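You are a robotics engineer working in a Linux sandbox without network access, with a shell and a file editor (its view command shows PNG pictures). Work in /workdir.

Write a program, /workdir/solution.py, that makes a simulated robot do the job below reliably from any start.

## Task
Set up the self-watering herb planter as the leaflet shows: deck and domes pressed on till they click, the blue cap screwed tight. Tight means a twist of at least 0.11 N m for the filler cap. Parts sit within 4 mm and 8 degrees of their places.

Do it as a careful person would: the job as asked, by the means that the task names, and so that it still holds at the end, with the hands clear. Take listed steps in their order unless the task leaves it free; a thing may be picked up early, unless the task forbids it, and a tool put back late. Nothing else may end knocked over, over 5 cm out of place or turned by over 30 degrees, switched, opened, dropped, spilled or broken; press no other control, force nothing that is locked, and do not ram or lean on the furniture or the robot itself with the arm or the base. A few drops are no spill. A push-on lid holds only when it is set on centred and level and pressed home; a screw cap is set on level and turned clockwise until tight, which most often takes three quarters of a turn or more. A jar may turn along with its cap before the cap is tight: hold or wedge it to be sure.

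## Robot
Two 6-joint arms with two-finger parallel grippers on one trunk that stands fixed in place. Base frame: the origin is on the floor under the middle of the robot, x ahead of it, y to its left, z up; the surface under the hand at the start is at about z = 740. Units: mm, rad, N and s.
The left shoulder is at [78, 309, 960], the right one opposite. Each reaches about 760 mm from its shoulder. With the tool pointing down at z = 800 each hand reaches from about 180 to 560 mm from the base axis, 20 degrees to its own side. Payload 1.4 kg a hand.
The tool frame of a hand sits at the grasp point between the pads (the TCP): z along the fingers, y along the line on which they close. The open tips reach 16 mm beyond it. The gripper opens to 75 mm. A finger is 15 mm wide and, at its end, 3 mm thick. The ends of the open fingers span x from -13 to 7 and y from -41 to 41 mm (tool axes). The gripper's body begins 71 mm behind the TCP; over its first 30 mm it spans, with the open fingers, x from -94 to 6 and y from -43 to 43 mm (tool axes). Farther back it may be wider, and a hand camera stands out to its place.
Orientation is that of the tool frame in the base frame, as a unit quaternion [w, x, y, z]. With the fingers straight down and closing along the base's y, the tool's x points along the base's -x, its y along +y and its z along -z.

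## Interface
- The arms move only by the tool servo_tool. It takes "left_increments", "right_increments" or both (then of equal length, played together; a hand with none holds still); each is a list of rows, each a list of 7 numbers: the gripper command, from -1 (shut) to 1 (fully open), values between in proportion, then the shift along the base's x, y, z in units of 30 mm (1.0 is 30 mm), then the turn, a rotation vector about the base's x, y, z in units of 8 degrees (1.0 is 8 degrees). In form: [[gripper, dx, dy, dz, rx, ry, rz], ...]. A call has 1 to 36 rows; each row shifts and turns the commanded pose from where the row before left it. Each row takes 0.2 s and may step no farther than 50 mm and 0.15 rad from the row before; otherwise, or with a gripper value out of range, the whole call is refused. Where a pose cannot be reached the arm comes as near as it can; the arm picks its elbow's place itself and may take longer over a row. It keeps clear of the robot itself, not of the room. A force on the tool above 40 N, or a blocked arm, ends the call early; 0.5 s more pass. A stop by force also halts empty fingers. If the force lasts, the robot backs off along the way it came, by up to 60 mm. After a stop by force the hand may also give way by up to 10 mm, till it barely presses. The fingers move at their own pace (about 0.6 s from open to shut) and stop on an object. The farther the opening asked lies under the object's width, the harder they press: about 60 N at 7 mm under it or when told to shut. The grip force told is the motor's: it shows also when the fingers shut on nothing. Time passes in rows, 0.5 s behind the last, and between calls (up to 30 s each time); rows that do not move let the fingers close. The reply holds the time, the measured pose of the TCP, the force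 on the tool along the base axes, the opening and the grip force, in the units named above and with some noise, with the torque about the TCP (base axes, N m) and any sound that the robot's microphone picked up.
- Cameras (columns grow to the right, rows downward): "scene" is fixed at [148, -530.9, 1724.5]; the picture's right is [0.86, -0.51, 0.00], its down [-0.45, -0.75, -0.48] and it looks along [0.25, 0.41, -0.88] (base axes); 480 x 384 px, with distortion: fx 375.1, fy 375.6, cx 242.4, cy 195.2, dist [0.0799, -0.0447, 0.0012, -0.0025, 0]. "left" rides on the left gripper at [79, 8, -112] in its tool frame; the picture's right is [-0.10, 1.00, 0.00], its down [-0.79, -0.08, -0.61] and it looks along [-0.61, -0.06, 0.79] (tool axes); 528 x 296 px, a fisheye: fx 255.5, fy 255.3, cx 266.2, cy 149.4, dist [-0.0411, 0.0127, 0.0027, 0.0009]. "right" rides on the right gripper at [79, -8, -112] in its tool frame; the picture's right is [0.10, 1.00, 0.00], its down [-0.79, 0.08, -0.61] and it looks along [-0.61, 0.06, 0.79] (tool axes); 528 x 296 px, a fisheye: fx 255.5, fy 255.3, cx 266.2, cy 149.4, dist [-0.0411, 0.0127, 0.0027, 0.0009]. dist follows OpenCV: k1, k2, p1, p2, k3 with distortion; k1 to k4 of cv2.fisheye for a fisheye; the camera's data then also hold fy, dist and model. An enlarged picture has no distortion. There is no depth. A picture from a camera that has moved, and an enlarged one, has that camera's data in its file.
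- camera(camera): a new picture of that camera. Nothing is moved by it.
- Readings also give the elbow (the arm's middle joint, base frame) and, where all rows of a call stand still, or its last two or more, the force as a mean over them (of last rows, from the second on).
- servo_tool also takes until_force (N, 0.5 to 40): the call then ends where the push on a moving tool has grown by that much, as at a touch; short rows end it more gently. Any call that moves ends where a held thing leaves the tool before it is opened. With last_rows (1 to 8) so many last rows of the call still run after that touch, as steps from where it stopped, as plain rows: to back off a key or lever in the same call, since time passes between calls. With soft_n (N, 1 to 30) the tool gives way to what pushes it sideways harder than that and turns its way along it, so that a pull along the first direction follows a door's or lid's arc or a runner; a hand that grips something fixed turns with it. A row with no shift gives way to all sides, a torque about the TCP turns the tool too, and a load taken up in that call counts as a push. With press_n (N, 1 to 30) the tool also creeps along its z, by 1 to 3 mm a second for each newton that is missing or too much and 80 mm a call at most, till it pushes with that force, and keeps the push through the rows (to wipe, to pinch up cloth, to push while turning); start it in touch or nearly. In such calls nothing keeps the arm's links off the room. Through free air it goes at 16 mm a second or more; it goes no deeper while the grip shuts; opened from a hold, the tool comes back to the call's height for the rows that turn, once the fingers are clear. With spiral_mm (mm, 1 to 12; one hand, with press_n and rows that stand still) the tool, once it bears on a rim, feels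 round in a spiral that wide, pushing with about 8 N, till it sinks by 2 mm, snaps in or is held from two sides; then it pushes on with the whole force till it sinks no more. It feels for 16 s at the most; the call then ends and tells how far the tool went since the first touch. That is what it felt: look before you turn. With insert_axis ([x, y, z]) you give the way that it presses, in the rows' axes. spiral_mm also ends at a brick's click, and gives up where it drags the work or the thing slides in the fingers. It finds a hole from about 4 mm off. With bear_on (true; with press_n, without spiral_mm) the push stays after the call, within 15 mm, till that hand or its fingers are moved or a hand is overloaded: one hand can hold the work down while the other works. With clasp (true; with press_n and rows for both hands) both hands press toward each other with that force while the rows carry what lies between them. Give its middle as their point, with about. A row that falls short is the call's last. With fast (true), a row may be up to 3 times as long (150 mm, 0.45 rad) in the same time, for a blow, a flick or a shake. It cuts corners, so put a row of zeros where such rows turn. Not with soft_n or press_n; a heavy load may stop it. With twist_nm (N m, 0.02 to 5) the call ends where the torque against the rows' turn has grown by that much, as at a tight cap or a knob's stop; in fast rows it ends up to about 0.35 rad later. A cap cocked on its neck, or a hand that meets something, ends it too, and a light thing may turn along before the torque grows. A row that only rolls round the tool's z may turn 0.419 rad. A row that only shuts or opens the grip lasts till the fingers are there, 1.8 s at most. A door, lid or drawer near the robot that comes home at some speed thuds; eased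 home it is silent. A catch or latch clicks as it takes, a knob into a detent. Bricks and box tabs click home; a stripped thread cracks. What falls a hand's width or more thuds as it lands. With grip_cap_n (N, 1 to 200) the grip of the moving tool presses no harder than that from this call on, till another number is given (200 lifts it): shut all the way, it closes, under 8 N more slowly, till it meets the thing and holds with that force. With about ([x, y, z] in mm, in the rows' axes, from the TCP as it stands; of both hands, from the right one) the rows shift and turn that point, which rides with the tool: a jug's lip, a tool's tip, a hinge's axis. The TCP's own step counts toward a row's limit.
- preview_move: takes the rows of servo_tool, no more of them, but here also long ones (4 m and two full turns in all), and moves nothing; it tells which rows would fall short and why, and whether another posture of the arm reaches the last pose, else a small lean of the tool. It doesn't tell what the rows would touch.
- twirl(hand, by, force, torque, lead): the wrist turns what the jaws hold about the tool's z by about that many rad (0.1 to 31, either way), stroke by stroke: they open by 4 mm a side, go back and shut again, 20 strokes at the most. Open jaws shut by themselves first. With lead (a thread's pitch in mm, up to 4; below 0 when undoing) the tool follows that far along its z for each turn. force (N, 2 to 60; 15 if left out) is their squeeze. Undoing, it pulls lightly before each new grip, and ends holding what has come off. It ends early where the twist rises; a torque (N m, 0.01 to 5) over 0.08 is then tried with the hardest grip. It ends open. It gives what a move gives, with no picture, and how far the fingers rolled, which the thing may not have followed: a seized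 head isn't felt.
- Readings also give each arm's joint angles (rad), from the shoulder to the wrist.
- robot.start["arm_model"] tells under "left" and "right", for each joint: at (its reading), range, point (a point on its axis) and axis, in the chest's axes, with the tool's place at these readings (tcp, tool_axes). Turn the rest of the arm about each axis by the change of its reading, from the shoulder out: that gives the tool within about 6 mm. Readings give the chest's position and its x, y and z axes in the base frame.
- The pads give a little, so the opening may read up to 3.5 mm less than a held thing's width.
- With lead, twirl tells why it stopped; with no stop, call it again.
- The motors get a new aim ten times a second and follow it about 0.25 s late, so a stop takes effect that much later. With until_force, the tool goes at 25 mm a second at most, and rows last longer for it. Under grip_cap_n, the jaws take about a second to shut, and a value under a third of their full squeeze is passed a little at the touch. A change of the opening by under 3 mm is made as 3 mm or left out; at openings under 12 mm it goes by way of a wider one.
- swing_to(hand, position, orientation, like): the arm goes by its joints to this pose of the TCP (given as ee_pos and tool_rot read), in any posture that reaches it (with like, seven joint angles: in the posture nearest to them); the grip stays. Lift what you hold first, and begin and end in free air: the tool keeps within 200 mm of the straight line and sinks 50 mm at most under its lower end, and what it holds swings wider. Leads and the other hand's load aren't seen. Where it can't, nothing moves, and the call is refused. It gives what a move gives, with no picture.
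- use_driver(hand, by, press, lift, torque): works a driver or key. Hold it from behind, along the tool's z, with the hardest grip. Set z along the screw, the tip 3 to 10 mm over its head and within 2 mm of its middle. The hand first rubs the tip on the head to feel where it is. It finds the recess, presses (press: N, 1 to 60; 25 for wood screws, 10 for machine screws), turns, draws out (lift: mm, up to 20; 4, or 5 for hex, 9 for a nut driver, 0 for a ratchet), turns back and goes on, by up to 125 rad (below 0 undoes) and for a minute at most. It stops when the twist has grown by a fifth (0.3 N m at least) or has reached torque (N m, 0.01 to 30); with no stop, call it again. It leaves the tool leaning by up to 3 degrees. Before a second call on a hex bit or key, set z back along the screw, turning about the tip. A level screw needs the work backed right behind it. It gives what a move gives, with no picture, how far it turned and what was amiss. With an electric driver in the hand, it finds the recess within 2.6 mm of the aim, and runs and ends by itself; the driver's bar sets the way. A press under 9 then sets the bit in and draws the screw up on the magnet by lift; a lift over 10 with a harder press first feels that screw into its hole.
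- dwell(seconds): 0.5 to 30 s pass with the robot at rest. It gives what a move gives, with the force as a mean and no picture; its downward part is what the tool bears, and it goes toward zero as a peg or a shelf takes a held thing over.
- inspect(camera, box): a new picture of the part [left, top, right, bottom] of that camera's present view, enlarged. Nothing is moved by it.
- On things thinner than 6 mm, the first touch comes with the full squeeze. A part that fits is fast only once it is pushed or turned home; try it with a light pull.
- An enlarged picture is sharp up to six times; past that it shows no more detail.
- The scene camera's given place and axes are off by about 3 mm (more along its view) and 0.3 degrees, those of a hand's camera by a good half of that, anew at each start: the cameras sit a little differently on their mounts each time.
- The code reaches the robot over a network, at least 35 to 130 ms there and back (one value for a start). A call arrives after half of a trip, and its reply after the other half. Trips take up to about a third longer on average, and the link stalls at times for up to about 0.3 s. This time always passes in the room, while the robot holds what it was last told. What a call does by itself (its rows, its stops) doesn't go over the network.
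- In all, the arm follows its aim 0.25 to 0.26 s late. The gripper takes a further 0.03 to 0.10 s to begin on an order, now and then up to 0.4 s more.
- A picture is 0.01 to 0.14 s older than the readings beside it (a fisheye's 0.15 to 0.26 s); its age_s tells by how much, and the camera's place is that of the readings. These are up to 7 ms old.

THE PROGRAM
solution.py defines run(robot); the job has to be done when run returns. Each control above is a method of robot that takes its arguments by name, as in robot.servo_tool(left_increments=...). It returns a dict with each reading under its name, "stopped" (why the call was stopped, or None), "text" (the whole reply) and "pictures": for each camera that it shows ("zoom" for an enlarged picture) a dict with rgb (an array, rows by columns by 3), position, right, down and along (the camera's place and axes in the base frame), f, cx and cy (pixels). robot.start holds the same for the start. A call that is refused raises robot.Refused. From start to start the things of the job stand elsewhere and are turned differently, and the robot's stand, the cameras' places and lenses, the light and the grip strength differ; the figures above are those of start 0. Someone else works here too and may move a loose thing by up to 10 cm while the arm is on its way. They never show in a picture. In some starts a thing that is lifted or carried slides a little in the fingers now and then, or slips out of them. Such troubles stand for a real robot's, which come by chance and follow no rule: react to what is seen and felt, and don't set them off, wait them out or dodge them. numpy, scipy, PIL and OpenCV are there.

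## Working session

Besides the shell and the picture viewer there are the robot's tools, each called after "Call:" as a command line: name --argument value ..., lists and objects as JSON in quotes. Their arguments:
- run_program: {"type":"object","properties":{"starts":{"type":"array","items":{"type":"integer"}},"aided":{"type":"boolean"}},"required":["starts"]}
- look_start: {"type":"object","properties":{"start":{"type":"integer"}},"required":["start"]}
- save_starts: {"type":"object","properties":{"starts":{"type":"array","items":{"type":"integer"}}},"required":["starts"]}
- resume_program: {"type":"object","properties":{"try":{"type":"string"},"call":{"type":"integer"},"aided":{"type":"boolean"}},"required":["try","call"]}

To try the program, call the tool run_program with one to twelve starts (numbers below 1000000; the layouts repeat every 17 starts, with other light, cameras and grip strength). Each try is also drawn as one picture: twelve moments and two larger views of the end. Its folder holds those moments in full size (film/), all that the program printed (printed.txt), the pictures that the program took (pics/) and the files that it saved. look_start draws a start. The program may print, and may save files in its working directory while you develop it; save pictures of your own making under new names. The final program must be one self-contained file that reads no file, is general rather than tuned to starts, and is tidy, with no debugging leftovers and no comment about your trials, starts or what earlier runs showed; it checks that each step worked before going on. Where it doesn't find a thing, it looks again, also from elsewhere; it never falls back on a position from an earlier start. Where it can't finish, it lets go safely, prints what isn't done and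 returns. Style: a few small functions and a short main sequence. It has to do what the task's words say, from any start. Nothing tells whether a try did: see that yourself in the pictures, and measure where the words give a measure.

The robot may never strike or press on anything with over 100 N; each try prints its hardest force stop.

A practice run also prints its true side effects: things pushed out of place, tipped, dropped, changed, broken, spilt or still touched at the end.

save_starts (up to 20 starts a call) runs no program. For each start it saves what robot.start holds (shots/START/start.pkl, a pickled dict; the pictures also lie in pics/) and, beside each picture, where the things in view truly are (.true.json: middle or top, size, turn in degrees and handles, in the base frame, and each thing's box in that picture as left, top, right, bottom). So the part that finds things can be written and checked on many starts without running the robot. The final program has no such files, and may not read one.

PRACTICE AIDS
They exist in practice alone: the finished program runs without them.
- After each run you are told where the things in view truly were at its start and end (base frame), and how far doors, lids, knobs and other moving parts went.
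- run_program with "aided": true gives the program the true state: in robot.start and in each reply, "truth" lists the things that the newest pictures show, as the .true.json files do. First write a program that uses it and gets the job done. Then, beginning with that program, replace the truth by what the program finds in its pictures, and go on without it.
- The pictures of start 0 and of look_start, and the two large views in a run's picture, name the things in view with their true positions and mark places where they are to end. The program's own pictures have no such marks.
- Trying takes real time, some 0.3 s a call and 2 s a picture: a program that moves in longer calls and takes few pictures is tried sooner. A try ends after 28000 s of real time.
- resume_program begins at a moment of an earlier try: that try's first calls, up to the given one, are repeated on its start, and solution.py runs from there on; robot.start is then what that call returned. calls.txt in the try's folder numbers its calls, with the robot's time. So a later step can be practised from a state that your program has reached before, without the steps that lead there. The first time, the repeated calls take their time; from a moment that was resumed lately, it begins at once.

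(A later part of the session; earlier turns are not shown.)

```bash
cd /workdir && ls && cat build.sh && wc -l src/*.py dev/trace.py && cat src/a_base.py src/z_main.py
```

```text
all.png
build.sh
dev
m.png
mont.py
pics
res.sh
runs
shots
solution.py
src
start0
#!/bin/sh
# usage: build.sh [probe]   (dev build)
cd /workdir; if [ -n "$1" ]; then cat src/[a-y]*.py dev/trace.py dev/$1.py > solution.py; else cat src/*.py dev/trace.py > solution.py; fi; python -c "import solution"
    91 src/a_base.py
   157 src/b_shapes.py
   231 src/c_vision.py
   257 src/d_arm.py
   132 src/e_find.py
    98 src/f_parts.py
   275 src/g_plan.py
   210 src/h_bench.py
   352 src/i_handle.py
   129 src/z_main.py
    77 dev/trace.py
  2009 total
"""Sets up the self-watering herb planter in the order of its leaflet.

The scene camera tells roughly where the parts are. Every grasp and every fit is then steered by the
hand's own camera, by matching outlines of the parts' known shapes, since the arms' readings are off.
Poses are 4 x 4 matrices; a part's origin is the middle of its underside. Units: mm, rad, N.
"""
import re
from contextlib import suppress
from functools import cache, cached_property, partial

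import cv2
import numpy as np
from scipy.optimize import least_squares
from scipy.spatial import ConvexHull
from scipy.spatial.transform import Rotation
from scipy.stats import theilslopes

TABLE = 740.0
UP = np.array([0.0, 0.0, 1.0])
HANDS = ("left", "right")
norm, inv, rad = np.linalg.norm, np.linalg.inv, np.radians


class Trouble(Exception):
    """A step did not work out."""


class OutOfReach(Trouble):
    """An arm cannot get to a pose."""


class Dropped(Trouble):
    """A part is no longer in the hand."""


# ---------------------------------------------------------------- poses

def turn(vector):
    return cv2.Rodrigues(np.asarray(vector, float))[0]


def turn_vector(matrix):
    return Rotation.from_matrix(matrix).as_rotvec()


def pose(position=(0, 0, 0), axes=None, yaw=0.0):
    result = np.eye(4)
    result[:3, :3] = turn(UP * yaw) if axes is None else axes
    result[:3, 3] = position
    return result


def nudge(six):
    return pose(six[:3], turn(six[3:]))


def apply(frame, points):
    return np.asarray(points, float) @ frame[:3, :3].T + frame[:3, 3]


def gap(a, b):
    """Shift and turn, in the outer axes, that lead from pose a to pose b."""
    return np.r_[b[:3, 3] - a[:3, 3], turn_vector(b[:3, :3] @ a[:3, :3].T)]


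def raised(frame, height):
    return pose(UP * height) @ frame


def levelled(frame, height):
    return pose((*frame[:2, 3], height), yaw=yaw_of(frame))


def turned_about(point, vector):
    return pose(point, turn(vector)) @ pose(-point)


def yaw_of(frame):
    return np.arctan2(frame[1, 0], frame[0, 0])


def lean(a, b):
    """Angle between the z axes of two poses."""
    return np.arccos(np.clip(a[:3, 2] @ b[:3, 2], -1, 1))


def tool_pose(position, heading, tilt):
    """Fingers that point down, lean toward the heading by tilt, and close on a level line."""
    return pose(position, turn(UP * heading) @ turn([0, -tilt, 0]) @ np.diag([-1.0, 1, -1]))




# ---------------------------------------------------------------- the job

def fit(bench, kind, position, mouth, on=None, fall=0.0):
    """Brings the nearest loose part of a kind to a position on the trough, or on another part."""
    goal = Thing(kind, pose(position), on or bench.trough, mouth, fall)
    if not bench.loose(kind):
        bench.things.append(Thing(kind, pose((0, 0, TABLE))))
        bench.find(bench.things[-1], goal.place[:3, 3])
    thing = min(bench.loose(kind), key=lambda part: norm(offset(goal, part)))
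    bring(bench, thing, [goal])
    thing.fitted = True
    return thing


def click_on(bench, kind, position, mouth, on, forces):
    """Sets a part on and presses it till it clicks; sets it on anew if it will not."""
    for _ in range(3):
        bench.sounds.clear()
        thing = fit(bench, kind, position, mouth, on)
        if snapped(bench) or press(bench, thing, DECK_TOP if kind == "deck" else SHAPES[kind].height, forces):
            return
        thing.fitted = False
    raise Trouble(f"the {kind} would not click")


def clear_behind(bench):
    """Brings forward the parts that the growing planter would put out of reach."""
    planter = [Thing("deck", pose((0, 0, DECK_Z)), bench.trough)]
    for kind, height in (("cup", TOP - 28), ("pellet", TOP - 23), ("dome", TOP + 3), ("cap", None)):
        planter += [Thing(kind, pose((x, CUP_Y, height)), bench.trough) for x in CUP_X if height]
        for thing in bench.loose(kind):
            grasps, blocks = all_grasps(bench.arms, kind), bench.blocks(thing)
            now, later = (best_turns(grasps, thing, both, True)[0].min()
                          for both in (blocks, np.vstack([blocks, blocks_of(planter)])))
            trace("behind", kind, now, later)  # DEV
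            if later > now + 3:
                spots = table_spots(bench, thing, thing.place[:3, 3] * (0.7, 1, 1), 40)
                bring(bench, thing, [Thing(kind, spot) for spot in spots
                                     if min(norm((spot - big.place)[:2, 3]) for big in (bench.deck, bench.trough)) > 235])


def set_wicks(bench):
    for x in CUP_X:
        fit(bench, "wick", (x, CUP_Y, FLOOR), 14)


def set_float(bench):
    fit(bench, "float", (*FLOAT_XY, FLOOR), 22)


def set_deck(bench):
    clear_behind(bench)
    click_on(bench, "deck", (0, 0, DECK_Z), 22, bench.trough, (20, 26, 32))


def set_cups(bench):
    for x in CUP_X:
        fit(bench, "cup", (x, CUP_Y, TOP - 28), 28)


def set_pellets(bench):
    for cup in bench.fitted("cup"):
        fit(bench, "pellet", (0, 0, 16), 27, cup, 11)


def set_domes(bench):
    for cup in bench.fitted("cup"):
        click_on(bench, "dome", (0, 0, 31), 21, cup, (20, 24, 28))


def set_markers(bench):
    rack = np.mean([thing.place[:3, 3] for thing in bench.loose("rack") or [bench.trough]], axis=0)
    for kind, x in sorted(zip(MARKERS, CUP_X), key=lambda slot: -norm(apply(bench.trough.place, (slot[1], 0, 0)) - rack)):
        fit(bench, kind, (x, SLOT_Y, TOP), 14)


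def set_cap(bench):
    cap = None
    for _ in range(4):
        if cap is None or cap.on is None or norm(cap.local[:2, 3] - NECK_XY) > 9:
            cap = fit(bench, "cap", (*NECK_XY, TOP + 6.5), 5.5)
            cap.mouth = 0.0
        cap.fitted = tighten(bench, cap)
        if cap.fitted:
            return
    raise Trouble("the cap would not get tight")


def set_down(bench, thing):
    """Lowers a held part till it or the hand is about to touch something, and lets go."""
    arm = thing.on
    tools = np.array([raised(arm.place, -depth) for depth in range(0, 400, 3)])
    with suppress(Trouble):
        arm.glide(tools[(room_for(tools, bench.balls(arm), bench.blocks()).min(1) < 1).argmax()], speed=6, free=False)
    release(thing, Thing(thing.kind, thing.place))


def clear_off(bench):
    """Sets down what a hand still holds, on a free place if it can, and takes the hands away."""
    for thing in bench.things:
        if thing.grasp:
            with suppress(Trouble):
                bring(bench, thing, rests_for(bench, thing, thing))
        if thing.grasp:
            set_down(bench, thing)
    if bench.active:
        bench.park(bench.active)


STEPS = {"finding the parts": Bench.survey, "wicks": set_wicks, "float": set_float, "deck": set_deck, "cups": set_cups,
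         "pellets": set_pellets, "domes": set_domes, "markers": set_markers, "cap": set_cap}


def run(robot):
    bench, to_do = Bench(robot), list(STEPS)
    bench, to_do = resumed(robot, bench, to_do)  # DEV
    try:
        while to_do:
            snap(bench, to_do)  # DEV
            guarded(STEPS[to_do[0]], bench)  # DEV
            if 0: STEPS[to_do[0]](bench)
            to_do.pop(0)
    except Trouble as trouble:
        print(f"Not done: {', '.join(to_do)} ({trouble}).")
    with suppress(Trouble):
        clear_off(bench)
    dump()  # DEV
```

```bash
cd /workdir && cat src/b_shapes.py src/c_vision.py
```

```text
# ---------------------------------------------------------------- shapes

class Solid:
    """A convex piece of a part."""

    def __init__(self, points, colour=None):
        hull = ConvexHull(points)
        self.colour, self.points = colour, hull.points[hull.vertices]
        self.planes = np.unique(hull.equations.round(5), axis=0)
        edges = [(np.delete(face, k), i, j) for i, face in enumerate(hull.simplices)
                 for k, j in enumerate(hull.neighbors[i])
                 if i < j and hull.equations[i, :3] @ hull.equations[j, :3] < 0.99999]
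        self.ends = hull.points[np.array([edge[0] for edge in edges])]
        self.sides = hull.equations[np.array([edge[1:] for edge in edges])]
        self.middle = (self.points.min(0) + self.points.max(0)) / 2
        self.radius = norm(self.points - self.middle, axis=1).max()

    def outline(self, eye, spacing):
        """Points, tangents and outward directions along the outline seen from eye."""
        facing = self.sides @ np.r_[eye, 1] > 0
        chosen = facing[:, 0] != facing[:, 1]
        start, run = self.ends[chosen, 0], self.ends[chosen, 1] - self.ends[chosen, 0]
        length = norm(run, axis=1)
        total = np.r_[0, np.cumsum(length)]
        along = np.arange(spacing / 2, total[-1], spacing)
        k = np.searchsorted(total, along) - 1
        points = start[k] + run[k] * ((along - total[k]) / length[k])[:, None]
        return points, run[k] / length[k, None], self.sides[chosen][k, :, :3].sum(1)

    def hides(self, eye, points, margin=0.0, reach=1.0):
        """Which rays from eye meet the piece before they have gone reach times the way to the points."""
        rays = points - eye
        near = norm(np.cross(self.middle - eye, rays), axis=1) < (self.radius + abs(margin) * 2) * norm(rays, axis=1)
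        rate = rays[near] @ self.planes[:, :3].T
        rate[np.abs(rate) < 1e-9] = 1e-9
        cut = (margin - self.planes @ np.r_[eye, 1]) / rate
        enter = np.where(rate < 0, cut, 0).max(1, initial=0)
        near[near] = enter < np.where(rate > 0, cut, reach).min(1, initial=reach)
        return near


def circle(x, y, z, radius, count=48):
    angle = np.arange(count) * 2 * np.pi / count
    return np.c_[x + radius * np.cos(angle), y + radius * np.sin(angle), np.full(count, z)]


def lathe(profile, colour=None, x=0.0, y=0.0):
    return Solid(np.vstack([circle(x, y, z, radius) for z, radius in profile]), colour)


def block(xs, ys, zs, colour=None):
    return Solid([(x, y, z) for x in xs for y in ys for z in zs], colour)


def slab(profile, colour):
    """The planter's rounded oblong, drawn in by an inset at each height."""
    return Solid(np.vstack([circle(x * 144, y * 54, z, 6 - inset, 16) for z, inset in profile
                            for x in (-1, 1) for y in (-1, 1)]), colour)


def rim(points, colour, dark_inside=True, half=0):
    """A level edge within a part, anticlockwise, with a darker side: a hole or a socket's top.

    Of a hole, half picks what is near the eye (1) or far from it (-1)."""
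    following = np.roll(points, -1, axis=0)
    tangents = (following - points) / norm(following - points, axis=1)[:, None]
    return (points + following) / 2, tangents, np.cross(tangents, UP) * (-1 if dark_inside else 1), colour, half


def oblong(x, y, z, a, b, count=3):
    corners = np.array([(x - a, y - b, z), (x + a, y - b, z), (x + a, y + b, z), (x - a, y + b, z)])
    return np.vstack([np.linspace(corners[k], corners[(k + 1) % 4], count * (2 - k % 2), endpoint=False)
                      for k in range(4)])


class Shape:
    """Solids give the outline; rims lie within it and may be hidden by the walls; covers hide other things."""

    def __init__(self, solids, rims=(), walls=(), covers=None, round_=True):
        self.solids, self.rims, self.walls, self.round = list(solids), list(rims), list(walls), round_
        self.covers = covers or self.solids
        self.points = np.vstack([solid.points for solid in self.solids])
        self.height = self.points[:, 2].max()
        self.radius = norm(self.points[:, :2], axis=1).max()


CUP_X, CUP_Y, SLOT_Y = (-100.0, -30.0, 40.0), 8.0, -44.0
FLOAT_XY, NECK_XY, FIN_XY = (110.0, -28.0), (110.0, 22.0), (5.0, 50.0)
FLOOR, RIM, DECK_TOP = 6.0, 65.0, 12.0
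DECK_Z = RIM - 7.0
TOP = DECK_Z + DECK_TOP


def trough_body():
    return slab([(0, 5.9), (0.8, 3), (3, 0.8), (6, 0), (RIM - 1.5, 0), (RIM - 0.4, 0.4), (RIM, 1.5)], "trough")


def trough_shape():
    sockets = [(x, CUP_Y, FLOOR + 14, 5.25, 9.5) for x in CUP_X] + [(*FLOAT_XY, FLOOR + 22, 9.6, 14)]
    rims = [rim(circle(x, y, z - 1.5, inner, 24), "trough") for x, y, z, inner, _ in sockets]
    rims += [rim(circle(x, y, z, outer, 32), "trough", False) for x, y, z, _, outer in sockets]
    rims += [rim(oblong(0, 0, RIM - 0.5, 147.4, 57.4, 16), "trough", half=1)]
    walls = [block((-150, 150), (s * 57, s * 60), (0, RIM - 1)) for s in (-1, 1)]
    walls += [block((s * 147, s * 150), (-60, 60), (0, RIM - 1)) for s in (-1, 1)]
    covers = walls + [lathe([(0, outer), (z, outer)], None, x, y) for x, y, z, _, outer in sockets]
    return Shape([trough_body()], rims, walls, covers, round_=False)


def deck_shape(z=0.0, more=()):
    top = z + DECK_TOP
    fin = Solid([(FIN_XY[0] + x * (35 - a), FIN_XY[1] + y * (4 - b), top + h) for x in (-1, 1) for y in (-1, 1)
                 for h, a, b in ((0, 0, 1), (0, 1, 0), (21, 0, 1), (21, 1, 0), (22, 1, 1))], "deck")
    fittings = [fin, lathe([(top, 13), (top + 12, 13)], "deck", *NECK_XY)]
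    fittings += [block((x - 10.4, x + 10.4), (SLOT_Y - 6.9, SLOT_Y + 6.9), (top, top + 14), "deck") for x in CUP_X]
    rims = [rim(oblong(x, SLOT_Y, top + 12.7, 6.4, 2.9), "deck") for x in CUP_X]
    rims += [rim(circle(*NECK_XY, top + 12, 8.9, 24), "deck")]
    rims += [rim(circle(x, CUP_Y, top - 1.5 + 1.3 * half, 20.5, 40), "deck", half=half) for x in CUP_X for half in (1, -1)]
    return Shape([slab([(top - 3, 0), (top, 0)], "deck"), *fittings, *more], rims, [fin], round_=False)


def marker_shape(colour):
    blade = [(x * (6 - inset), y * (2.5 - inset), z) for z, inset in ((0, 1.3), (1.3, 0), (26, 0)) for x in (-1, 1) for y in (-1, 1)]
    head = block((-17.8, 17.8), (-2.5, 2.5), (24.7, 44), "yellowish" if colour == "mint" else colour)
    return Shape([head, Solid(blade, colour)], round_=False)


MARKERS = ("basil", "thyme", "mint")
SHAPES = {
    "trough": trough_shape(),
    "deck": deck_shape(),
    "planter": deck_shape(DECK_Z, [trough_body()]),
    "rack": Shape([block((-11, 11), (-8, 8), (0, 22), "wood")]),
    "wick": Shape([lathe([(0, 4.2), (0.8, 5), (39.2, 5), (40, 4.2)], "wick")]),
    "float": Shape([lathe([(0, 8), (1, 9), (16, 9), (17, 8)], "float"),
                    lathe([(16, 3), (81.3, 3), (82, 2.3)], "float")]),
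    "cup": Shape([lathe([(0, 17.1), (2.4, 19.1), (29, 19.1)], "cup"), lathe([(27.9, 25), (31, 25)], "cup"),
                  lathe([(30, 19.9), (41.2, 19.9), (43, 18.9)], "cup")]),
    "pellet": Shape([lathe([(0, 13.7), (2.3, 16), (46.7, 16)], "pellet")]),
    "dome": Shape([lathe([(0, 24), (34.8, 24), (41.4, 20.9), (45, 14.7)], "dome")]),
    "cap": Shape([lathe([(0, 17.6), (16, 17.6), (17, 16.6)], "cap")]),
    **{name: marker_shape(name) for name in MARKERS},
}

# Cross sections of a finger: place along the tool's z, its back edge in x, its thickness.
FINGER = ((16, -7, 3), (0, -19, 6), (-14, -31, 11), (-30, -48, 22), (-42, -70, 31), (-62, -94, 32))
FINGER_PIECES = [Solid([(x, y, z) for z, back, thick in pair for x in (6.5, back) for y in (0, thick)])
                 for pair in zip(FINGER, FINGER[1:])]
PALM = block((-94, 6), (-46, 46), (-105, -60))


def gripper_pieces(tool, opening):
    """The solids of a gripper, each with its pose."""
    mirror = np.diag([1.0, -1, 1, 1])
    return [(PALM, tool)] + [(piece, tool @ side @ pose((0, opening / 2, 0)))
                             for side in (np.eye(4), mirror) for piece in FINGER_PIECES]


# ---------------------------------------------------------------- seeing

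WOOD = np.array([0.22, -0.45])
# Each colour as ranges of log(red / green), log(blue / green) and log(green), all taken against the table's.
COLOURS = {
    "trough": ((-0.75, -0.24), (-0.12, 0.42), (-1.9, 0.6)),
    "deck": ((-0.30, -0.08), (0.22, 0.58), (-0.35, 1.2)),
    "wick": ((0.17, 0.58), (-0.18, 0.25), (-1.3, 0.25)),
    "float": ((0.62, 3.0), (-0.3, 0.9), (-3.0, 0.1)),
    "cup": ((-0.5, -0.09), (0.24, 0.8), (-4.0, -0.72)),
    "pellet": ((-0.11, 0.28), (0.10, 0.45), (-2.4, -0.55)),
    "dome": ((-0.42, -0.06), (0.08, 0.6), (-0.5, 0.45)),
    "cap": ((-1.6, -0.33), (0.68, 2.0), (-2.4, 0.2)),
    "basil": ((-1.8, -0.36), (-0.6, 0.16), (-1.2, 0.4)),
    "thyme": ((-0.08, 0.7), (0.58, 1.9), (-2.0, 0.1)),
    "mint": ((-0.2, 0.15), (-2.6, -0.45), (-0.6, 0.7)),
    "yellowish": ((-0.2, 0.15), (-2.6, -0.15), (-1.2, 0.7)),
    "wood": ((-0.09, 0.12), (-0.25, 0.14), (-1.1, 0.6)),
    "finger": ((-0.45, 0.0), (0.15, 0.8), (-4.0, -0.55)),
}


def tones(rgb):
    log = np.log(rgb + 4)
    return np.stack([log[..., 0] - log[..., 1], log[..., 2] - log[..., 1], log[..., 1]], -1)


def sample(image, pixels):
    flat = pixels.reshape(-1, 2).astype(np.float32)
    rows = np.resize(flat, (len(flat) // 256 + 1, 256, 2))
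    values = cv2.remap(image, rows, None, cv2.INTER_LINEAR, borderMode=cv2.BORDER_REPLICATE)
    return values.reshape(-1, *image.shape[2:])[:len(flat)].reshape(pixels.shape[:-1] + image.shape[2:])


def camera_pose(picture):
    axes = np.array([picture["right"], picture["down"], picture["along"]], float).T
    return pose(picture["position"], Rotation.from_matrix(axes).as_matrix())


def project(lens, points):
    """Pixels of points that are given in the camera's axes."""
    x, y, z = np.moveaxis(points, -1, 0)
    k = lens.get("dist")
    if lens.get("model") == "fisheye":
        off = np.hypot(x, y) + 1e-9
        angle = np.arctan2(off, z)
        scale = angle * np.polyval([k[3], k[2], k[1], k[0], 1], angle ** 2) / off
    else:
        scale = 1 / np.maximum(z, 1.0)
        if k is not None:
            scale = scale * np.polyval([k[1], k[0], 1], np.minimum((x * x + y * y) * scale ** 2, 1.0))
    return np.stack([lens["cx"] + lens["f"] * x * scale, lens["cy"] + lens.get("fy", lens["f"]) * y * scale], -1)


def rays(lens, pixels):
    """Directions, in the camera's axes, of the lines of sight through pixels."""
    flat = (np.asarray(pixels, float) - (lens["cx"], lens["cy"])) / lens["f"]
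    if lens.get("model") != "fisheye":
        return np.c_[flat, np.ones(len(flat))]
    seen = norm(flat, axis=1) + 1e-9
    angle = seen / (1 + lens["dist"][0] * seen ** 2 + lens["dist"][1] * seen ** 4)
    return np.c_[flat * (np.sin(angle) / seen)[:, None], np.cos(angle)]


class View:
    """A picture, with the table's tone in it to judge colours by."""

    def __init__(self, picture, wood=None, enlarged=False):
        self.lens, self.zoom = picture, picture["f"] / 255
        self.rgb = cv2.GaussianBlur(picture["rgb"].astype(np.float32), (0, 0), 0.7)
        self.tones = tones(cv2.GaussianBlur(self.rgb, (0, 0), 0.7))
        self.size = np.array(self.rgb.shape[1::-1])
        self.camera, self.hiders = None, []
        tint = WOOD if wood is None else wood[:2]
        flat = self.tones[::2, ::2].reshape(-1, 3)
        woody = flat[(np.abs(flat[:, :2] - tint) < (0.08, 0.14)).all(1) & (flat[:, 2] > 4)]
        if len(woody) > (0 if wood is None else 0.1 * len(flat)) and not enlarged:
            wood = np.r_[np.median(woody[:, :2], axis=0), np.percentile(woody[:, 2], 60)]
        self.wood = np.r_[WOOD, 4.8] if wood is None else wood

    def mask(self, colour):
        """How well each pixel has that colour, from 0 to 1."""
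        low, high = np.array(COLOURS[colour], np.float32).T + self.wood.astype(np.float32)
        inside = np.minimum(self.tones - low, high - self.tones) / np.float32((0.06, 0.08, 0.2)) + 0.5
        return np.prod(cv2.split(np.clip(inside, 0, 1)), axis=0)

    def likeness(self, colour, pixels):
        """A milder mask at some pixels, which allows for shade and gloss."""
        low, high = np.array(COLOURS[colour]).T
        tone = sample(self.tones, pixels) - self.wood
        excess = np.maximum(np.maximum(low - tone, tone - high) + (0.02, 0.02, 0.1), 0) / (0.13, 0.18, 0.9)
        return np.exp(-(excess ** 2).sum(-1))

    @cached_property
    def clear(self):
        """Which pixels are not covered by the hiders."""
        clear = np.ones(self.rgb.shape[:2], np.float32)
        for solid, frame in self.hiders:
            points = apply(frame, solid.outline(inv(frame)[:3, 3], 6.0)[0])
            if (points[:, 2] > 1).sum() > 2:
                pixels = np.clip(project(self.lens, points[points[:, 2] > 1]), -3000, 3000)
                cv2.fillConvexPoly(clear, cv2.convexHull(pixels.astype(np.int32)), 0)
        return clear

    def shows(self, points, border=3):
        pixels = project(self.lens, points)
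        return (points[:, 2] > 10) & (pixels > border).all(1) & (pixels < self.size - 1 - border).all(1)


def edge_points(view, shape, placed, hiders=(), step=5.0):
    """The visible edges of a shape whose pose in the camera's axes is placed.

    Gives points (in the shape's axes), their pixels, the image normals toward the outer or darker side,
    each point's colour and whether it lies on a rim. Hiders are solids with poses in the camera's axes."""
    eye = inv(placed)[:3, 3]
    distance = norm(shape.points - eye, axis=1).mean()
    spacing = np.clip(step * distance / view.lens["f"], shape.radius / 60, max(shape.radius / 8, 1.5))
    groups = []
    for solid in shape.solids:
        points, tangents, outward = solid.outline(eye, spacing)
        keep = view.shows(apply(placed, points))
        for other in shape.solids:
            if other is not solid:
                keep[keep] = ~other.hides(eye, points[keep], 0.3, 9.0 if other.colour == solid.colour else 0.98)
        groups.append((points[keep], tangents[keep], outward[keep], solid.colour, False))
    for points, tangents, outward, colour, half in shape.rims:
        keep = view.shows(apply(placed, points)) & (eye[2] - points[:, 2] > 0.25 * norm(eye - points, axis=1))
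        keep &= half * ((points - eye) * outward).sum(1) >= 0
        for wall in shape.walls:
            keep[keep] = ~wall.hides(eye, points[keep])
        groups.append((points[keep], tangents[keep], outward[keep], colour, True))
    points, tangents, outward = (np.vstack([group[k] for group in groups]) for k in range(3))
    colours, on_rim = (np.concatenate([np.full(len(group[0]), group[k]) for group in groups]) for k in (3, 4))
    keep = np.ones(len(points), bool)
    for solid, frame in hiders:
        local = inv(frame)
        keep[keep] = ~solid.hides(local[:3, 3], apply(local @ placed, points[keep]), 1.0)
    points = points[keep]
    pixels = project(view.lens, apply(placed, points))
    along, out = (project(view.lens, apply(placed, points + 0.1 * way[keep])) - pixels for way in (tangents, outward))
    normals = along[:, ::-1] * (1, -1) / (norm(along, axis=1)[:, None] + 1e-9)
    normals *= np.sign((normals * out).sum(1))[:, None]
    return points, pixels, normals, colours[keep], on_rim[keep]


def edge_strength(view, pixels, normals, colours, on_rim, offsets):
    """How much the picture looks like each edge at offsets (half a pixel apart) along its normal."""
    spots = pixels[:, None] + offsets[None, :, None] * normals[:, None]
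    value = np.sqrt(sample(view.rgb, spots) + 2)
    change = np.zeros(value.shape)
    change[:, 2:-2] = value[:, 4:] - value[:, :-4]
    own = np.zeros(value.shape[:2])
    for colour in set(colours):
        own[colours == colour] = view.likeness(colour, spots[colours == colour])
    inner = np.maximum(np.roll(own, 4, axis=1), np.roll(own, 7, axis=1))
    outer = np.minimum(np.roll(own, -5, axis=1), np.roll(own, -8, axis=1))
    slope = np.where(on_rim[:, None], np.maximum(-change.sum(2), 0) / 1.73, norm(change, axis=2))
    weight = np.sqrt(inner) * np.where(on_rim[:, None], 1, 0.25 + 0.75 * np.clip(1 - outer / (inner + 0.02), 0, 1))
    weight[:, :8] = weight[:, -8:] = 0
    return slope, weight


def match_edges(view, shape, placed, hiders, span):
    """For each visible edge point the three likeliest places of the edge within span pixels."""
    points, pixels, normals, colours, on_rim = edge_points(view, shape, placed, hiders)
    if not len(points):
        return None
    offsets = np.arange(-np.ceil(span) - 4, np.ceil(span) + 4.1, 0.5)
    slope, weight = edge_strength(view, pixels, normals, colours, on_rim, offsets)
    before, after = np.roll(slope, 1, axis=1), np.roll(slope, -1, axis=1)
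    score = np.where((slope >= before) & (slope > after), weight * slope ** 2 / (slope ** 2 + 0.5 ** 2), 0)
    best = np.argsort(-score, axis=1)[:, :3]
    score, slope, before, after = (np.take_along_axis(v, best, 1) for v in (score, slope, before, after))
    places = offsets[best] + 0.25 * (after - before) / np.maximum(2 * slope - before - after, 1e-6)
    return view, points, normals, places + (pixels * normals).sum(1)[:, None], np.where(score > 0.12, score, 0)


def slide_onto(view, shape, placed, hiders, span):
    """Turns the line of sight by up to span pixels till the shape's outline lies on its colour."""
    _, pixels, normals, colours, on_rim = edge_points(view, shape, placed, hiders, 8.0)
    if (~on_rim).sum() < 8:
        return placed
    span *= view.zoom
    step = max(1.5, span / 20)
    grid = np.arange(-span, span + 0.1, step)
    shifts = np.stack(np.meshgrid(grid, grid), -1).reshape(-1, 2)
    score = -0.1 * (~on_rim).sum() * (norm(shifts, axis=1) / span) ** 2
    for colour in set(colours[~on_rim]):
        chosen = (colours == colour) & ~on_rim
        mask = cv2.GaussianBlur(view.mask(colour), (0, 0), step / 2)
        for side in (1, -1):
            spots = (pixels - side * (1 + step) * normals)[chosen][:, None] + shifts
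            score += side * sample(mask, spots).sum(0)
    lens, middle = view.lens, pixels.mean(0)
    old, new = (np.r_[(p - (lens["cx"], lens["cy"])) / lens["f"], 1] for p in (middle, middle + shifts[score.argmax()]))
    return pose(axes=turn(np.cross(old, new) / norm(old) / norm(new))) @ placed


def edge_misses(match, placed, swell, scale):
    """How far each edge lies from its likeliest place, how that changes with the pose, and how far to trust it."""
    view, points, normals, places, scores = match
    moved = apply(placed, points)
    steps = np.eye(3)[:, None] * 1e-3
    now = (project(view.lens, moved) * normals).sum(1)
    rates = ((project(view.lens, moved + steps) * normals).sum(2) - now).T @ placed[:3, :3] / 1e-3
    misses = places - now[:, None] - swell
    weights = scores / (1 + (misses / scale) ** 2) ** 2 / max(scale, 1.0) ** 2
    best = np.arange(len(points)), weights.argmax(1)
    return misses[best], np.c_[rates, np.cross(points, rates), np.ones(len(points))], weights[best]


def fit_shape(views, shape, guess, doubt, hiders=(), span=8.0, prior=None):
    """Fits a shape's pose (in the camera's axes) to the edges in pictures from one place.

    Doubt is how far (mm, rad, in the shape's own axes) the pose may lie from the prior, or else the guess; span is
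    how far to seek, in pixels of a plain picture. Blur may swell all edges alike, so that is fitted too.
    Gives the pose, the share of the edges that were found, and the pose's covariance."""
    placed, prior, swell = guess.copy(), guess if prior is None else prior, 0.0
    stiffness = np.diag(1 / np.r_[doubt[:5], 0.001 if shape.round else doubt[5], 0.5] ** 2)
    for widths in np.geomspace([max(span * view.zoom, 3.0) for view in views], 2.0, 5):
        matches = [(match_edges(view, shape, placed, hiders, width), width) for view, width in zip(views, widths)]
        if not any(match for match, _ in matches):
            return guess, 0.0, inv(stiffness)[:6, :6]
        for part in np.geomspace(0.67, 0.27, 4):
            misses, rates, weights = map(np.concatenate, zip(*(edge_misses(match, placed, swell, max(part * width, 0.6))
                                                              for match, width in matches if match)))
            information = rates.T @ (rates * weights[:, None]) + stiffness
            pull = rates.T @ (misses * weights) + stiffness @ np.r_[gap(np.eye(4), inv(placed) @ prior), -swell]
            step = np.linalg.solve(information, pull)
            placed, swell = placed @ nudge(step[:6]), swell + step[6]
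    return placed, ((weights > 0) & (np.abs(misses) < 1.5)).sum() / max(len(misses), 20), inv(information)[:6, :6]
```

```bash
cd /workdir && cat src/d_arm.py src/e_find.py
```

```text
# ---------------------------------------------------------------- arms

UPPER_ARM, FOREARM, WRIST_LINK = 264.05, np.array([-59.9, 245.0]), 74.0
WRIST_TO_TCP = np.array([43.9, 0.0, 166.3])
LOW = np.array([-2.5, -1.45, 0.12, -1.47, -1.45, -1.98])
HIGH = np.array([2.5, 1.98, 2.95, 1.47, 1.45, 1.98])
STIFFNESS = np.array([80.0, 80, 80, 10, 10, 10])
# In rad of the command: what friction and sag take, and the play that the readings do not show.
FRICTION = np.array([10, 28, 16.5, 18, 18, 20]) / 1000
SAG = np.array([0, -5, -3, -1, 0, 0]) / 1000
PLAY = np.array([2.5, 0.5, 0.5, 2.5, 1.5, 0]) / 1000
OPEN = 75.0


def spin(axis, angles):
    """Poses that are turned about the x, y or z axis by each of the angles."""
    frames = np.tile(np.eye(4), np.shape(angles) + (1, 1))
    i, j = (axis + 1) % 3, (axis + 2) % 3
    frames[..., i, i] = frames[..., j, j] = np.cos(angles)
    frames[..., j, i] = np.sin(angles)
    frames[..., i, j] = -frames[..., j, i]
    return frames


LINKS = ((2, (0, 0, 0)), (1, (20, 0, 0)), (1, (0, 0, UPPER_ARM)), (1, (FOREARM[0], 0, FOREARM[1])),
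         (0, (0, 0, WRIST_LINK)), (2, (0, 0, 0)))


def chain(base, joints):
    """The poses of the six joints and of the tool."""
    frames = [base]
    for k, (axis, shift) in enumerate(LINKS):
        frames.append(frames[-1] @ pose(shift) @ spin(axis, joints[..., k]))
    return frames[1:] + [frames[-1] @ pose(WRIST_TO_TCP)]


def jacobian(base, joints, point=None):
    """How each joint shifts and turns the tool, or a point that rides with it."""
    *frames, tool = chain(base, joints)
    axes = np.array([frame[:3, axis] for frame, (axis, _) in zip(frames, LINKS)])
    return np.vstack([np.cross(axes, (tool[:3, 3] if point is None else point) - np.array(frames)[:, :3, 3]).T, axes.T])


def solve_joints(base, tools):
    """Joint angles for tool poses, elbow up; not a number where the arm is too short."""
    tools = inv(base) @ tools
    wrist = tools[..., :3, 3] - tools[..., :3, :3] @ WRIST_TO_TCP
    first = np.arctan2(wrist[..., 1], wrist[..., 0])
    local = spin(2, -first) @ tools
    pitch = np.arctan2(local[..., 0, 2], local[..., 2, 2]) % (2 * np.pi)
    out = np.hypot(wrist[..., 0], wrist[..., 1]) - 20 - WRIST_LINK * np.sin(pitch)
    up = wrist[..., 2] - WRIST_LINK * np.cos(pitch)
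    length = norm(FOREARM)
    cosine = (out ** 2 + up ** 2 - UPPER_ARM ** 2 - length ** 2) / (2 * UPPER_ARM * length)
    bend = np.arccos(np.where(np.abs(cosine) <= 1, cosine, np.nan))
    second = np.arctan2(out, up) - np.arctan2(length * np.sin(bend), UPPER_ARM + length * np.cos(bend))
    third = bend - np.arctan2(*FOREARM)
    return np.stack([first, second, third, pitch - second - third, -np.arcsin(np.clip(local[..., 1, 2], -1, 1)),
                     np.arctan2(local[..., 1, 0], local[..., 1, 1])], -1)


def eased(count):
    """Shares of a way, row by row, that start softly and end more softly."""
    speed = np.minimum(np.minimum(np.arange(1, count + 1) / 2, np.arange(count, 0, -1) / 4), 1)
    return np.cumsum(speed) / speed.sum()


class Arm:
    """One arm, steered in its joints so that their friction can be allowed for.

    Joint angles and poses are the true ones as far as they are known: the readings plus learned offsets."""

    def __init__(self, robot, side, sounds):
        self.robot, self.side, self.sounds = robot, side, sounds
        self.inward = 1 if side == "right" else -1
        self.base = self.true_base = pose((60, -300 * self.inward, 960))
        self.offsets, self.slack, self.bias = np.zeros(6), np.zeros(6), SAG
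        self.friction, self.opening_asked, self.burden, self.holding = FRICTION, OPEN, 0.0, False
        self.read(robot.start)
        self.aim = self.as_read(self.reading)
        self.lens = robot.start["pictures"][side]
        self.mount = self.seen_mount = inv(self.aim) @ camera_pose(self.lens)

    def as_read(self, joints):
        return chain(self.base, joints)[-1]

    def forward(self, joints):
        return chain(self.true_base, joints)[-1]

    def solve(self, tools):
        """Joint angles for tool poses; not a number where they are out of reach."""
        joints = solve_joints(self.true_base, tools)
        fine = ((joints - self.offsets > LOW) & (joints - self.offsets < HIGH)).all(-1, keepdims=True)
        return np.where(fine, joints, np.nan)

    def around(self, bearing, radius, height, heading=0.0, tilt=0.0):
        """A tool pose told from the shoulder, in degrees that count toward the other arm."""
        bearing, heading = rad(bearing) * self.inward, rad(bearing + heading) * self.inward
        place = self.base[:2, 3] + radius * np.array([np.cos(bearing), np.sin(bearing)])
        return tool_pose((*place, height), heading, rad(tilt))

    @property
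    def joints(self):
        return self.reading + self.offsets - self.slack

    @property
    def place(self):
        return self.forward(self.joints)

    @property
    def camera(self):
        return self.place @ self.mount

    def read(self, reply):
        joints = np.delete(reply[self.side + "_joint angles"], 2) - (0, 0, 0, 0, np.pi / 2, 0)
        joints *= (self.inward, 1, 1, 1, self.inward, self.inward)
        rates = jacobian(self.base, joints)[:3]
        miss = reply[self.side + "_ee_pos"] - self.as_read(joints)[:3, 3]
        self.reading = joints + rates.T @ np.linalg.solve(rates @ rates.T + np.eye(3) * 200 ** 2, miss)
        self.opening, self.reply = reply[self.side + "_opening"], reply

    def send(self, commands, **options):
        """Plays joint commands, one a row; tells whether all of them ran."""
        rows, grip = [], self.opening_asked / OPEN * 2 - 1
        for target in self.as_read(np.array(commands)) if len(commands) else [self.aim]:
            step = gap(self.aim, target)
            parts = int(np.ceil(max(norm(step[:3]) / 49, norm(step[3:]) / 0.148, 1)))
            rows += [[grip, *(step / parts / np.repeat([30, rad(8)], 3)).tolist()]] * parts
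            self.aim = target
        for batch in np.array_split(rows, (len(rows) + 35) // 36):
            self.read(self.robot.servo_tool(**{self.side + "_increments": batch.tolist()}, **options))
            text = self.reply["text"]
            trace("sent", self, len(batch))  # DEV
            self.sounds += re.findall(r"\b(snap|pop)\b", text)
            stopped = self.reply["stopped"] or "now the measured one" in text or "out of reach" in text
            if stopped:
                self.aim = self.as_read(self.reading)
                self.relax()
            if self.holding and self.opening < 2:
                raise Dropped
            if stopped:
                return False
        return True

    def relax(self):
        """Sets the command outright to where the arm is, which also clears what its increments have drifted."""
        aim = self.as_read(self.reading + self.bias + self.load(self.burden * UP, self.joints))
        x, y, z, w = Rotation.from_matrix(aim[:3, :3]).as_quat()
        with suppress(self.robot.Refused):
            self.read(self.robot.swing_to(hand=self.side, position=aim[:3, 3].tolist(), orientation=[w, x, y, z],
                                          like=list(self.reply[self.side + "_joint angles"])))
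            self.aim = aim
        trace("relax", self, self.aim is aim)  # DEV

    def drag(self, joints):
        """What friction takes of the commands; at the shoulder it grows with the reach."""
        reach = norm(chain(np.eye(4), joints)[4][:2, 3])
        return self.friction + np.eye(6)[1] * (reach - 415) * 6e-5

    def load(self, force, joints):
        """How far the commands have to lie beyond the joints for the fingertips to exert a force."""
        tips = apply(self.forward(joints), (0, 0, 10))
        return force @ jacobian(self.true_base, joints, tips)[:3] / 1000 / STIFFNESS

    def follow(self, path, speeds=40.0, push=0.0, free=True, least=6, **options):
        """Goes through joint angles at speeds in mm a row, and ends pushing down with a force."""
        path = np.vstack([self.joints, path])
        tools = self.forward(path)
        steps = np.array([gap(a, b) for a, b in zip(tools, tools[1:])])
        effort = np.maximum(norm(steps[:, :3], axis=1), norm(steps[:, 3:], axis=1) * 330) / speeds
        effort = np.r_[0, np.cumsum(np.maximum(effort, np.abs(np.diff(path, axis=0)).max(1) / 0.2) + 1e-6)]
        times = eased(max(least, int(effort[-1] + 3))) * effort[-1]
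        course = np.vstack([path[:1], np.stack([np.interp(times, effort, joint) for joint in path.T], 1)])
        way, mark, commands = np.zeros(6), path[0], []
        for k, joints in enumerate(course):
            ahead = course[min(k + (3 if k == 0 else 1), len(course) - 1)] - mark
            moving = (np.abs(ahead) > 0.0015) | (ahead * way > 0)
            way, mark = np.where(moving, np.sign(ahead), way), np.where(moving, joints, mark)
            self.slack = np.where(way == 0, self.slack, way * PLAY)
            still = joints - self.offsets + self.slack + self.bias + self.load(self.burden * UP, joints)
            commands.append(still + way * self.drag(joints))
        last, load = commands[-1], self.load(-push * UP, path[-1])
        ending = [last + load / 2, last + load, last + load] if push else [last, still]
        done = self.send([(commands[0] + self.reading + self.bias) / 2, *commands, *ending], **options)
        trace("follow", self, path, way, free and done and not push)  # DEV
        if done and free and not push:
            miss = np.clip(path[-1] - self.joints, -0.015, 0.015) * (np.abs(course[-1] - course[-6:][0]) > 0.003)
            self.bias = np.clip(self.bias + 0.2 * miss, SAG - 0.015, SAG + 0.015)
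            self.friction = np.clip(self.friction + 0.1 * miss * way, FRICTION * 0.6, FRICTION * 1.6)
        return done

    def line(self, *tools, start=None):
        """Joint angles along straight ways from pose to pose."""
        frames = []
        for a, b in zip((self.place if start is None else start, *tools), tools):
            step = gap(a, b)
            count = int(max(norm(step[:3]) / 10, norm(step[3:]) / 0.05)) + 1
            frames += [pose(a[:3, 3] + step[:3] * u, turn(step[3:] * u) @ a[:3, :3])
                       for u in np.linspace(0, 1, count + 1)[1:]]
        return self.solve(np.array(frames))

    def glide(self, *tools, speed=12.0, **options):
        path = self.line(*tools)
        if np.isnan(path[-1]).any():
            raise OutOfReach(f"the {self.side} arm does not reach")
        return self.follow(path[~np.isnan(path).any(1)], speed, **options)

    def trim(self, frame, goal, free_way, radius=18.0):
        """Brings a pose that rides with the tool in line with a goal, by the wrist, which is the most exact.

        It may lie off along the free way, and may lean; its yaw counts as a shift at the radius."""
        wanted = np.zeros((3, 6))
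        wanted[:2, :3], wanted[2, 5] = np.linalg.svd(free_way[None])[2][1:], radius
        local, before = inv(self.place) @ frame, np.inf
        for _ in range(3):
            frame = self.place @ local
            miss = wanted @ gap(frame, goal)
            if not 0.9 < norm(miss) < before:
                break
            rates, before = wanted @ jacobian(self.true_base, self.joints, frame[:3, 3])[:, 3:], norm(miss)
            step = np.linalg.solve(rates.T @ rates + 200 * np.eye(3), rates.T @ miss)
            self.follow([self.joints + np.r_[0, 0, 0, np.clip(step, -0.05, 0.05)]], least=3)

    def dip(self, frame, goal, depth, radius=18.0):
        """Lowers a pose that rides with the tool to a goal, by the shoulder alone so that it cannot stray.

        From there it goes on straight down by a depth, with the wrist's help."""
        local = inv(self.place) @ frame
        rates = jacobian(self.true_base, self.joints, frame[:3, 3])[:3]
        self.trim(frame, goal, rates[:, 1], radius)
        entry = self.joints + np.eye(6)[1] * min(goal[2, 3] - 1.5 - (self.place @ local)[2, 3], 0) / rates[2, 1]
        rates = rates * (0, 1, 0, 1, 1, 0)
        step = rates.T @ np.linalg.solve(rates @ rates.T + 40 ** 2 * np.eye(3), -depth * UP)
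        self.follow([entry, entry + step], np.array([4, 2.5]), free=False)

    def rub(self, frame, goal, sway):
        """Drags a pose that rides with the tool round a goal under it, in a growing spiral and swaying about its axis."""
        angles, sizes = np.linspace(0, 7 * np.pi, 29), np.linspace(0.25, 1, 29)
        frames = [pose(9 * size * np.array([np.cos(angle), np.sin(angle), 0])) @ goal
                  @ pose(yaw=sway * size * np.sin(1.4 * angle)) for angle, size in zip(angles, sizes)]
        path = self.solve(np.array([*frames, goal, raised(goal, -2.5)]) @ inv(frame) @ self.place)
        if np.isfinite(path).all():
            self.follow(path, np.r_[7 * sizes, 4, 2], free=False)

    def bear(self, force):
        """Pushes for a moment with a force on what the fingertips rest on."""
        start, load = self.reading + self.bias, self.load(force, self.joints)
        load += np.sign(load) * self.drag(self.joints) * (np.abs(load) > 0.02)
        rows = int(norm(gap(self.as_read(start), self.as_read(start + load))[:3]) / 46) + 1
        ramp = start + np.linspace(0, 1, rows + 1)[:, None] * load
        self.send([*ramp[1:], ramp[-1], ramp[-1], *ramp[-2::-1]])

    def grip(self, opening, force=200):
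        self.opening_asked = float(np.clip(opening, 0, OPEN))
        self.send([], grip_cap_n=force)


# ---------------------------------------------------------------- finding

FINGERTIPS = Shape([Solid(piece.points * (1, side, 1) + (0, side * OPEN / 2, 0), "finger")
                    for piece in FINGER_PIECES[:2] for side in (1, -1)])
FINGER_BIAS = np.array([0.0, 0.0, -2.0])
ANYWHERE = (40, 40, 40, 0.12, 0.12, 0.2)
# The colour that each of the large things shows from above, and at what height.
OBLONGS = {"trough": ("trough", 40), "deck": ("deck", DECK_TOP), "planter": ("deck", TOP)}


def on_level(view, camera, pixels, height):
    """Where the lines of sight through pixels meet a level plane."""
    ways = rays(view.lens, pixels) @ camera[:3, :3].T
    return camera[:3, 3] + ways * ((height - camera[2, 3]) / np.minimum(ways[:, 2], -1e-3))[:, None]


def in_workspace(points):
    return (points[..., 0] > 170) & (points[..., 0] < 860) & (np.abs(points[..., 1] - 70) < 680)


def patches(view, colour, least):
    """The pixels of each patch of that colour, largest first."""
    mask = cv2.morphologyEx((view.mask(colour) > 0.5).astype(np.uint8), cv2.MORPH_OPEN, np.ones((2, 2), np.uint8))
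    _, labels, stats, _ = cv2.connectedComponentsWithStats(mask)
    order = 1 + np.argsort(-stats[1:, cv2.CC_STAT_AREA])[:20]
    return [np.argwhere(labels == k)[:, ::-1] for k in order if stats[k, cv2.CC_STAT_AREA] >= least]


def best_fit(views, shape, guesses, doubt, hiders, span=10.0, slide=0.0, allowed=lambda placed: True):
    """The best allowed one of the fits that begin at several poses, each also slid onto the shape's colour."""
    fits = []
    for guess in guesses:
        starts = [guess] + ([slide_onto(views[0], shape, guess, hiders, slide)] if slide else [])
        fits += [fit_shape(views, shape, start, doubt, hiders, span, guess) for start in starts]
    return max((fit for fit in fits if allowed(fit[0])), key=lambda fit: fit[1], default=(np.eye(4), 0.0, None))


def oblong_guesses(view, camera, kind):
    """Poses that a trough or a deck may have, going by the patches of its colour."""
    guesses, (colour, height) = [], OBLONGS[kind]
    for pixels in patches(view, colour, 1500)[:3]:
        points = on_level(view, camera, pixels[::5], TABLE + height)
        middle, size, angle = cv2.minAreaRect(points[:, :2].astype(np.float32))
        if in_workspace(points).mean() > 0.95 and 170 < max(size) < 420 and 70 < min(size) < 230:
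            yaw = rad(angle) + (size[0] < size[1]) * np.pi / 2
            spare = max(300 - max(size), 0) / 2
            guesses += [pose((*middle, TABLE), yaw=yaw) @ pose((shift, 0, 0), yaw=end)
                        for shift in ((-spare, spare) if spare > 15 else (0,)) for end in (0, np.pi)]
    return guesses


def calibrate(arms, sightings, places):
    """Fits the arms' errors, the cameras' mounts and the places of trough and deck to their sightings."""
    kinds = sorted(places)
    spread = np.tile([0.04] * 6 + [0.8] * 3 + [0.004] * 3 + [3, 0.015, 0.015], len(arms))
    by, joints, kind, seen, whitening = zip(*sightings)
    by, kind = [arms.index(arm) for arm in by], [kinds.index(name) for name in kind]

    def unpack(values):
        errors = values[:len(spread)].reshape(len(arms), -1)
        return (errors[:, :6], np.array([arm.seen_mount @ nudge(e[6:12]) for arm, e in zip(arms, errors)]),
                np.array([arm.base @ nudge(np.r_[0, 0, e[12:], 0]) for arm, e in zip(arms, errors)]),
                np.array([pose((x, y, TABLE), yaw=yaw) for x, y, yaw in values[len(spread):].reshape(-1, 3)]))

    def misses(values):
        offsets, mounts, bases, spots = unpack(values)
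        off = inv(chain(bases[by], joints + offsets[by])[-1] @ mounts[by] @ seen) @ spots[kind]
        off = np.einsum("nij,nj->ni", whitening, np.c_[off[:, :3, 3], turn_vector(off[:, :3, :3])])
        return np.r_[values[:len(spread)] / spread, off.ravel()]

    flat = np.ravel([(*places[name][:2, 3], yaw_of(places[name])) for name in kinds])
    found = least_squares(misses, np.r_[0 * spread, flat], x_scale="jac", loss="soft_l1", f_scale=3, max_nfev=25)
    *errors, spots = unpack(found.x)
    for arm, error in zip(arms, zip(*errors)):
        arm.offsets, arm.mount, arm.true_base = error
    trace("calibrated", found.fun[len(spread):].reshape(-1, 6), found.x[:len(spread)])  # DEV
    return dict(zip(kinds, spots))


HALF_TURN = pose(yaw=np.pi)


def own_fingers(mount, opening):
    """The gripper's solids in the axes of its camera."""
    return gripper_pieces(inv(mount), opening)


def find_mount(views, mount):
    """The camera's pose on the tool, from where the open fingers are seen."""
    fits = [fit_shape([view], FINGERTIPS, inv(mount), (3, 3, 3, 0.003, 0.003, 0.003))[0] for view in views]
    shift = np.median([(mount @ fit)[:3, 3] for fit in fits], axis=0)
    return pose(FINGER_BIAS - shift) @ mount


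def sight_oblong(view, camera, hiders, kind, known):
    """Fits trough or deck in a picture; also tells how much better it fits this way round than the other."""
    shape, fit = SHAPES[kind], (None, 0.0, None)
    if known is not None:
        fit = best_fit([view], shape, [inv(camera) @ known], ANYWHERE, hiders, 16, 50)
    if fit[1] < 0.75:
        guesses = [inv(camera) @ guess for guess in oblong_guesses(view, camera, kind)]
        fit = max(fit, best_fit([view], shape, guesses, ANYWHERE, hiders, 20), key=lambda fit: fit[1])
    if fit[1] < 0.5 or len(edge_points(view, shape, fit[0], hiders)[0]) < 70:
        return None
    fits = [fit_shape([view], shape, fit[0] @ end, ANYWHERE, hiders, 4) for end in (np.eye(4), HALF_TURN)]
    fits.sort(key=lambda fit: -fit[1])
    return (*fits[0], fits[0][1] - fits[1][1]) if fits[0][1] > 0.68 else None


def find_oblongs(arms, looks):
    """Poses of trough and deck from looks (arm, joint readings, view); calibrates the arms on the way."""
    places, votes, sightings = {}, {"trough": 0.0, "deck": 0.0}, []
    for arm in arms:
        arm.mount = arm.seen_mount
    for arm, joints, view in looks:
        camera, count = arm.forward(joints + arm.offsets) @ arm.mount, len(sightings)
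        for kind in votes:
            known = places[kind] @ (HALF_TURN if votes[kind] < 0 else np.eye(4)) if kind in places else None
            found = sight_oblong(view, camera, own_fingers(arm.mount, OPEN), kind, known)
            trace("sight", kind, found and found[1], found and found[3])  # DEV
            if found:
                seen, _, covariance, lead = found
                if places.setdefault(kind, camera @ seen)[:3, 0] @ (camera @ seen)[:3, 0] < 0:
                    seen, lead = seen @ HALF_TURN, -lead
                votes[kind] += lead
                noise = covariance + np.diag(np.square([1.0, 1.0, 1.0, 0.005, 0.005, 0.005]))
                sightings.append((arm, joints, kind, seen, np.linalg.cholesky(inv(noise)).T))
        if len(sightings) > count:
            places = calibrate(arms, sightings, places)
    return {kind: place @ HALF_TURN if votes[kind] < 0 else place for kind, place in places.items()}
```

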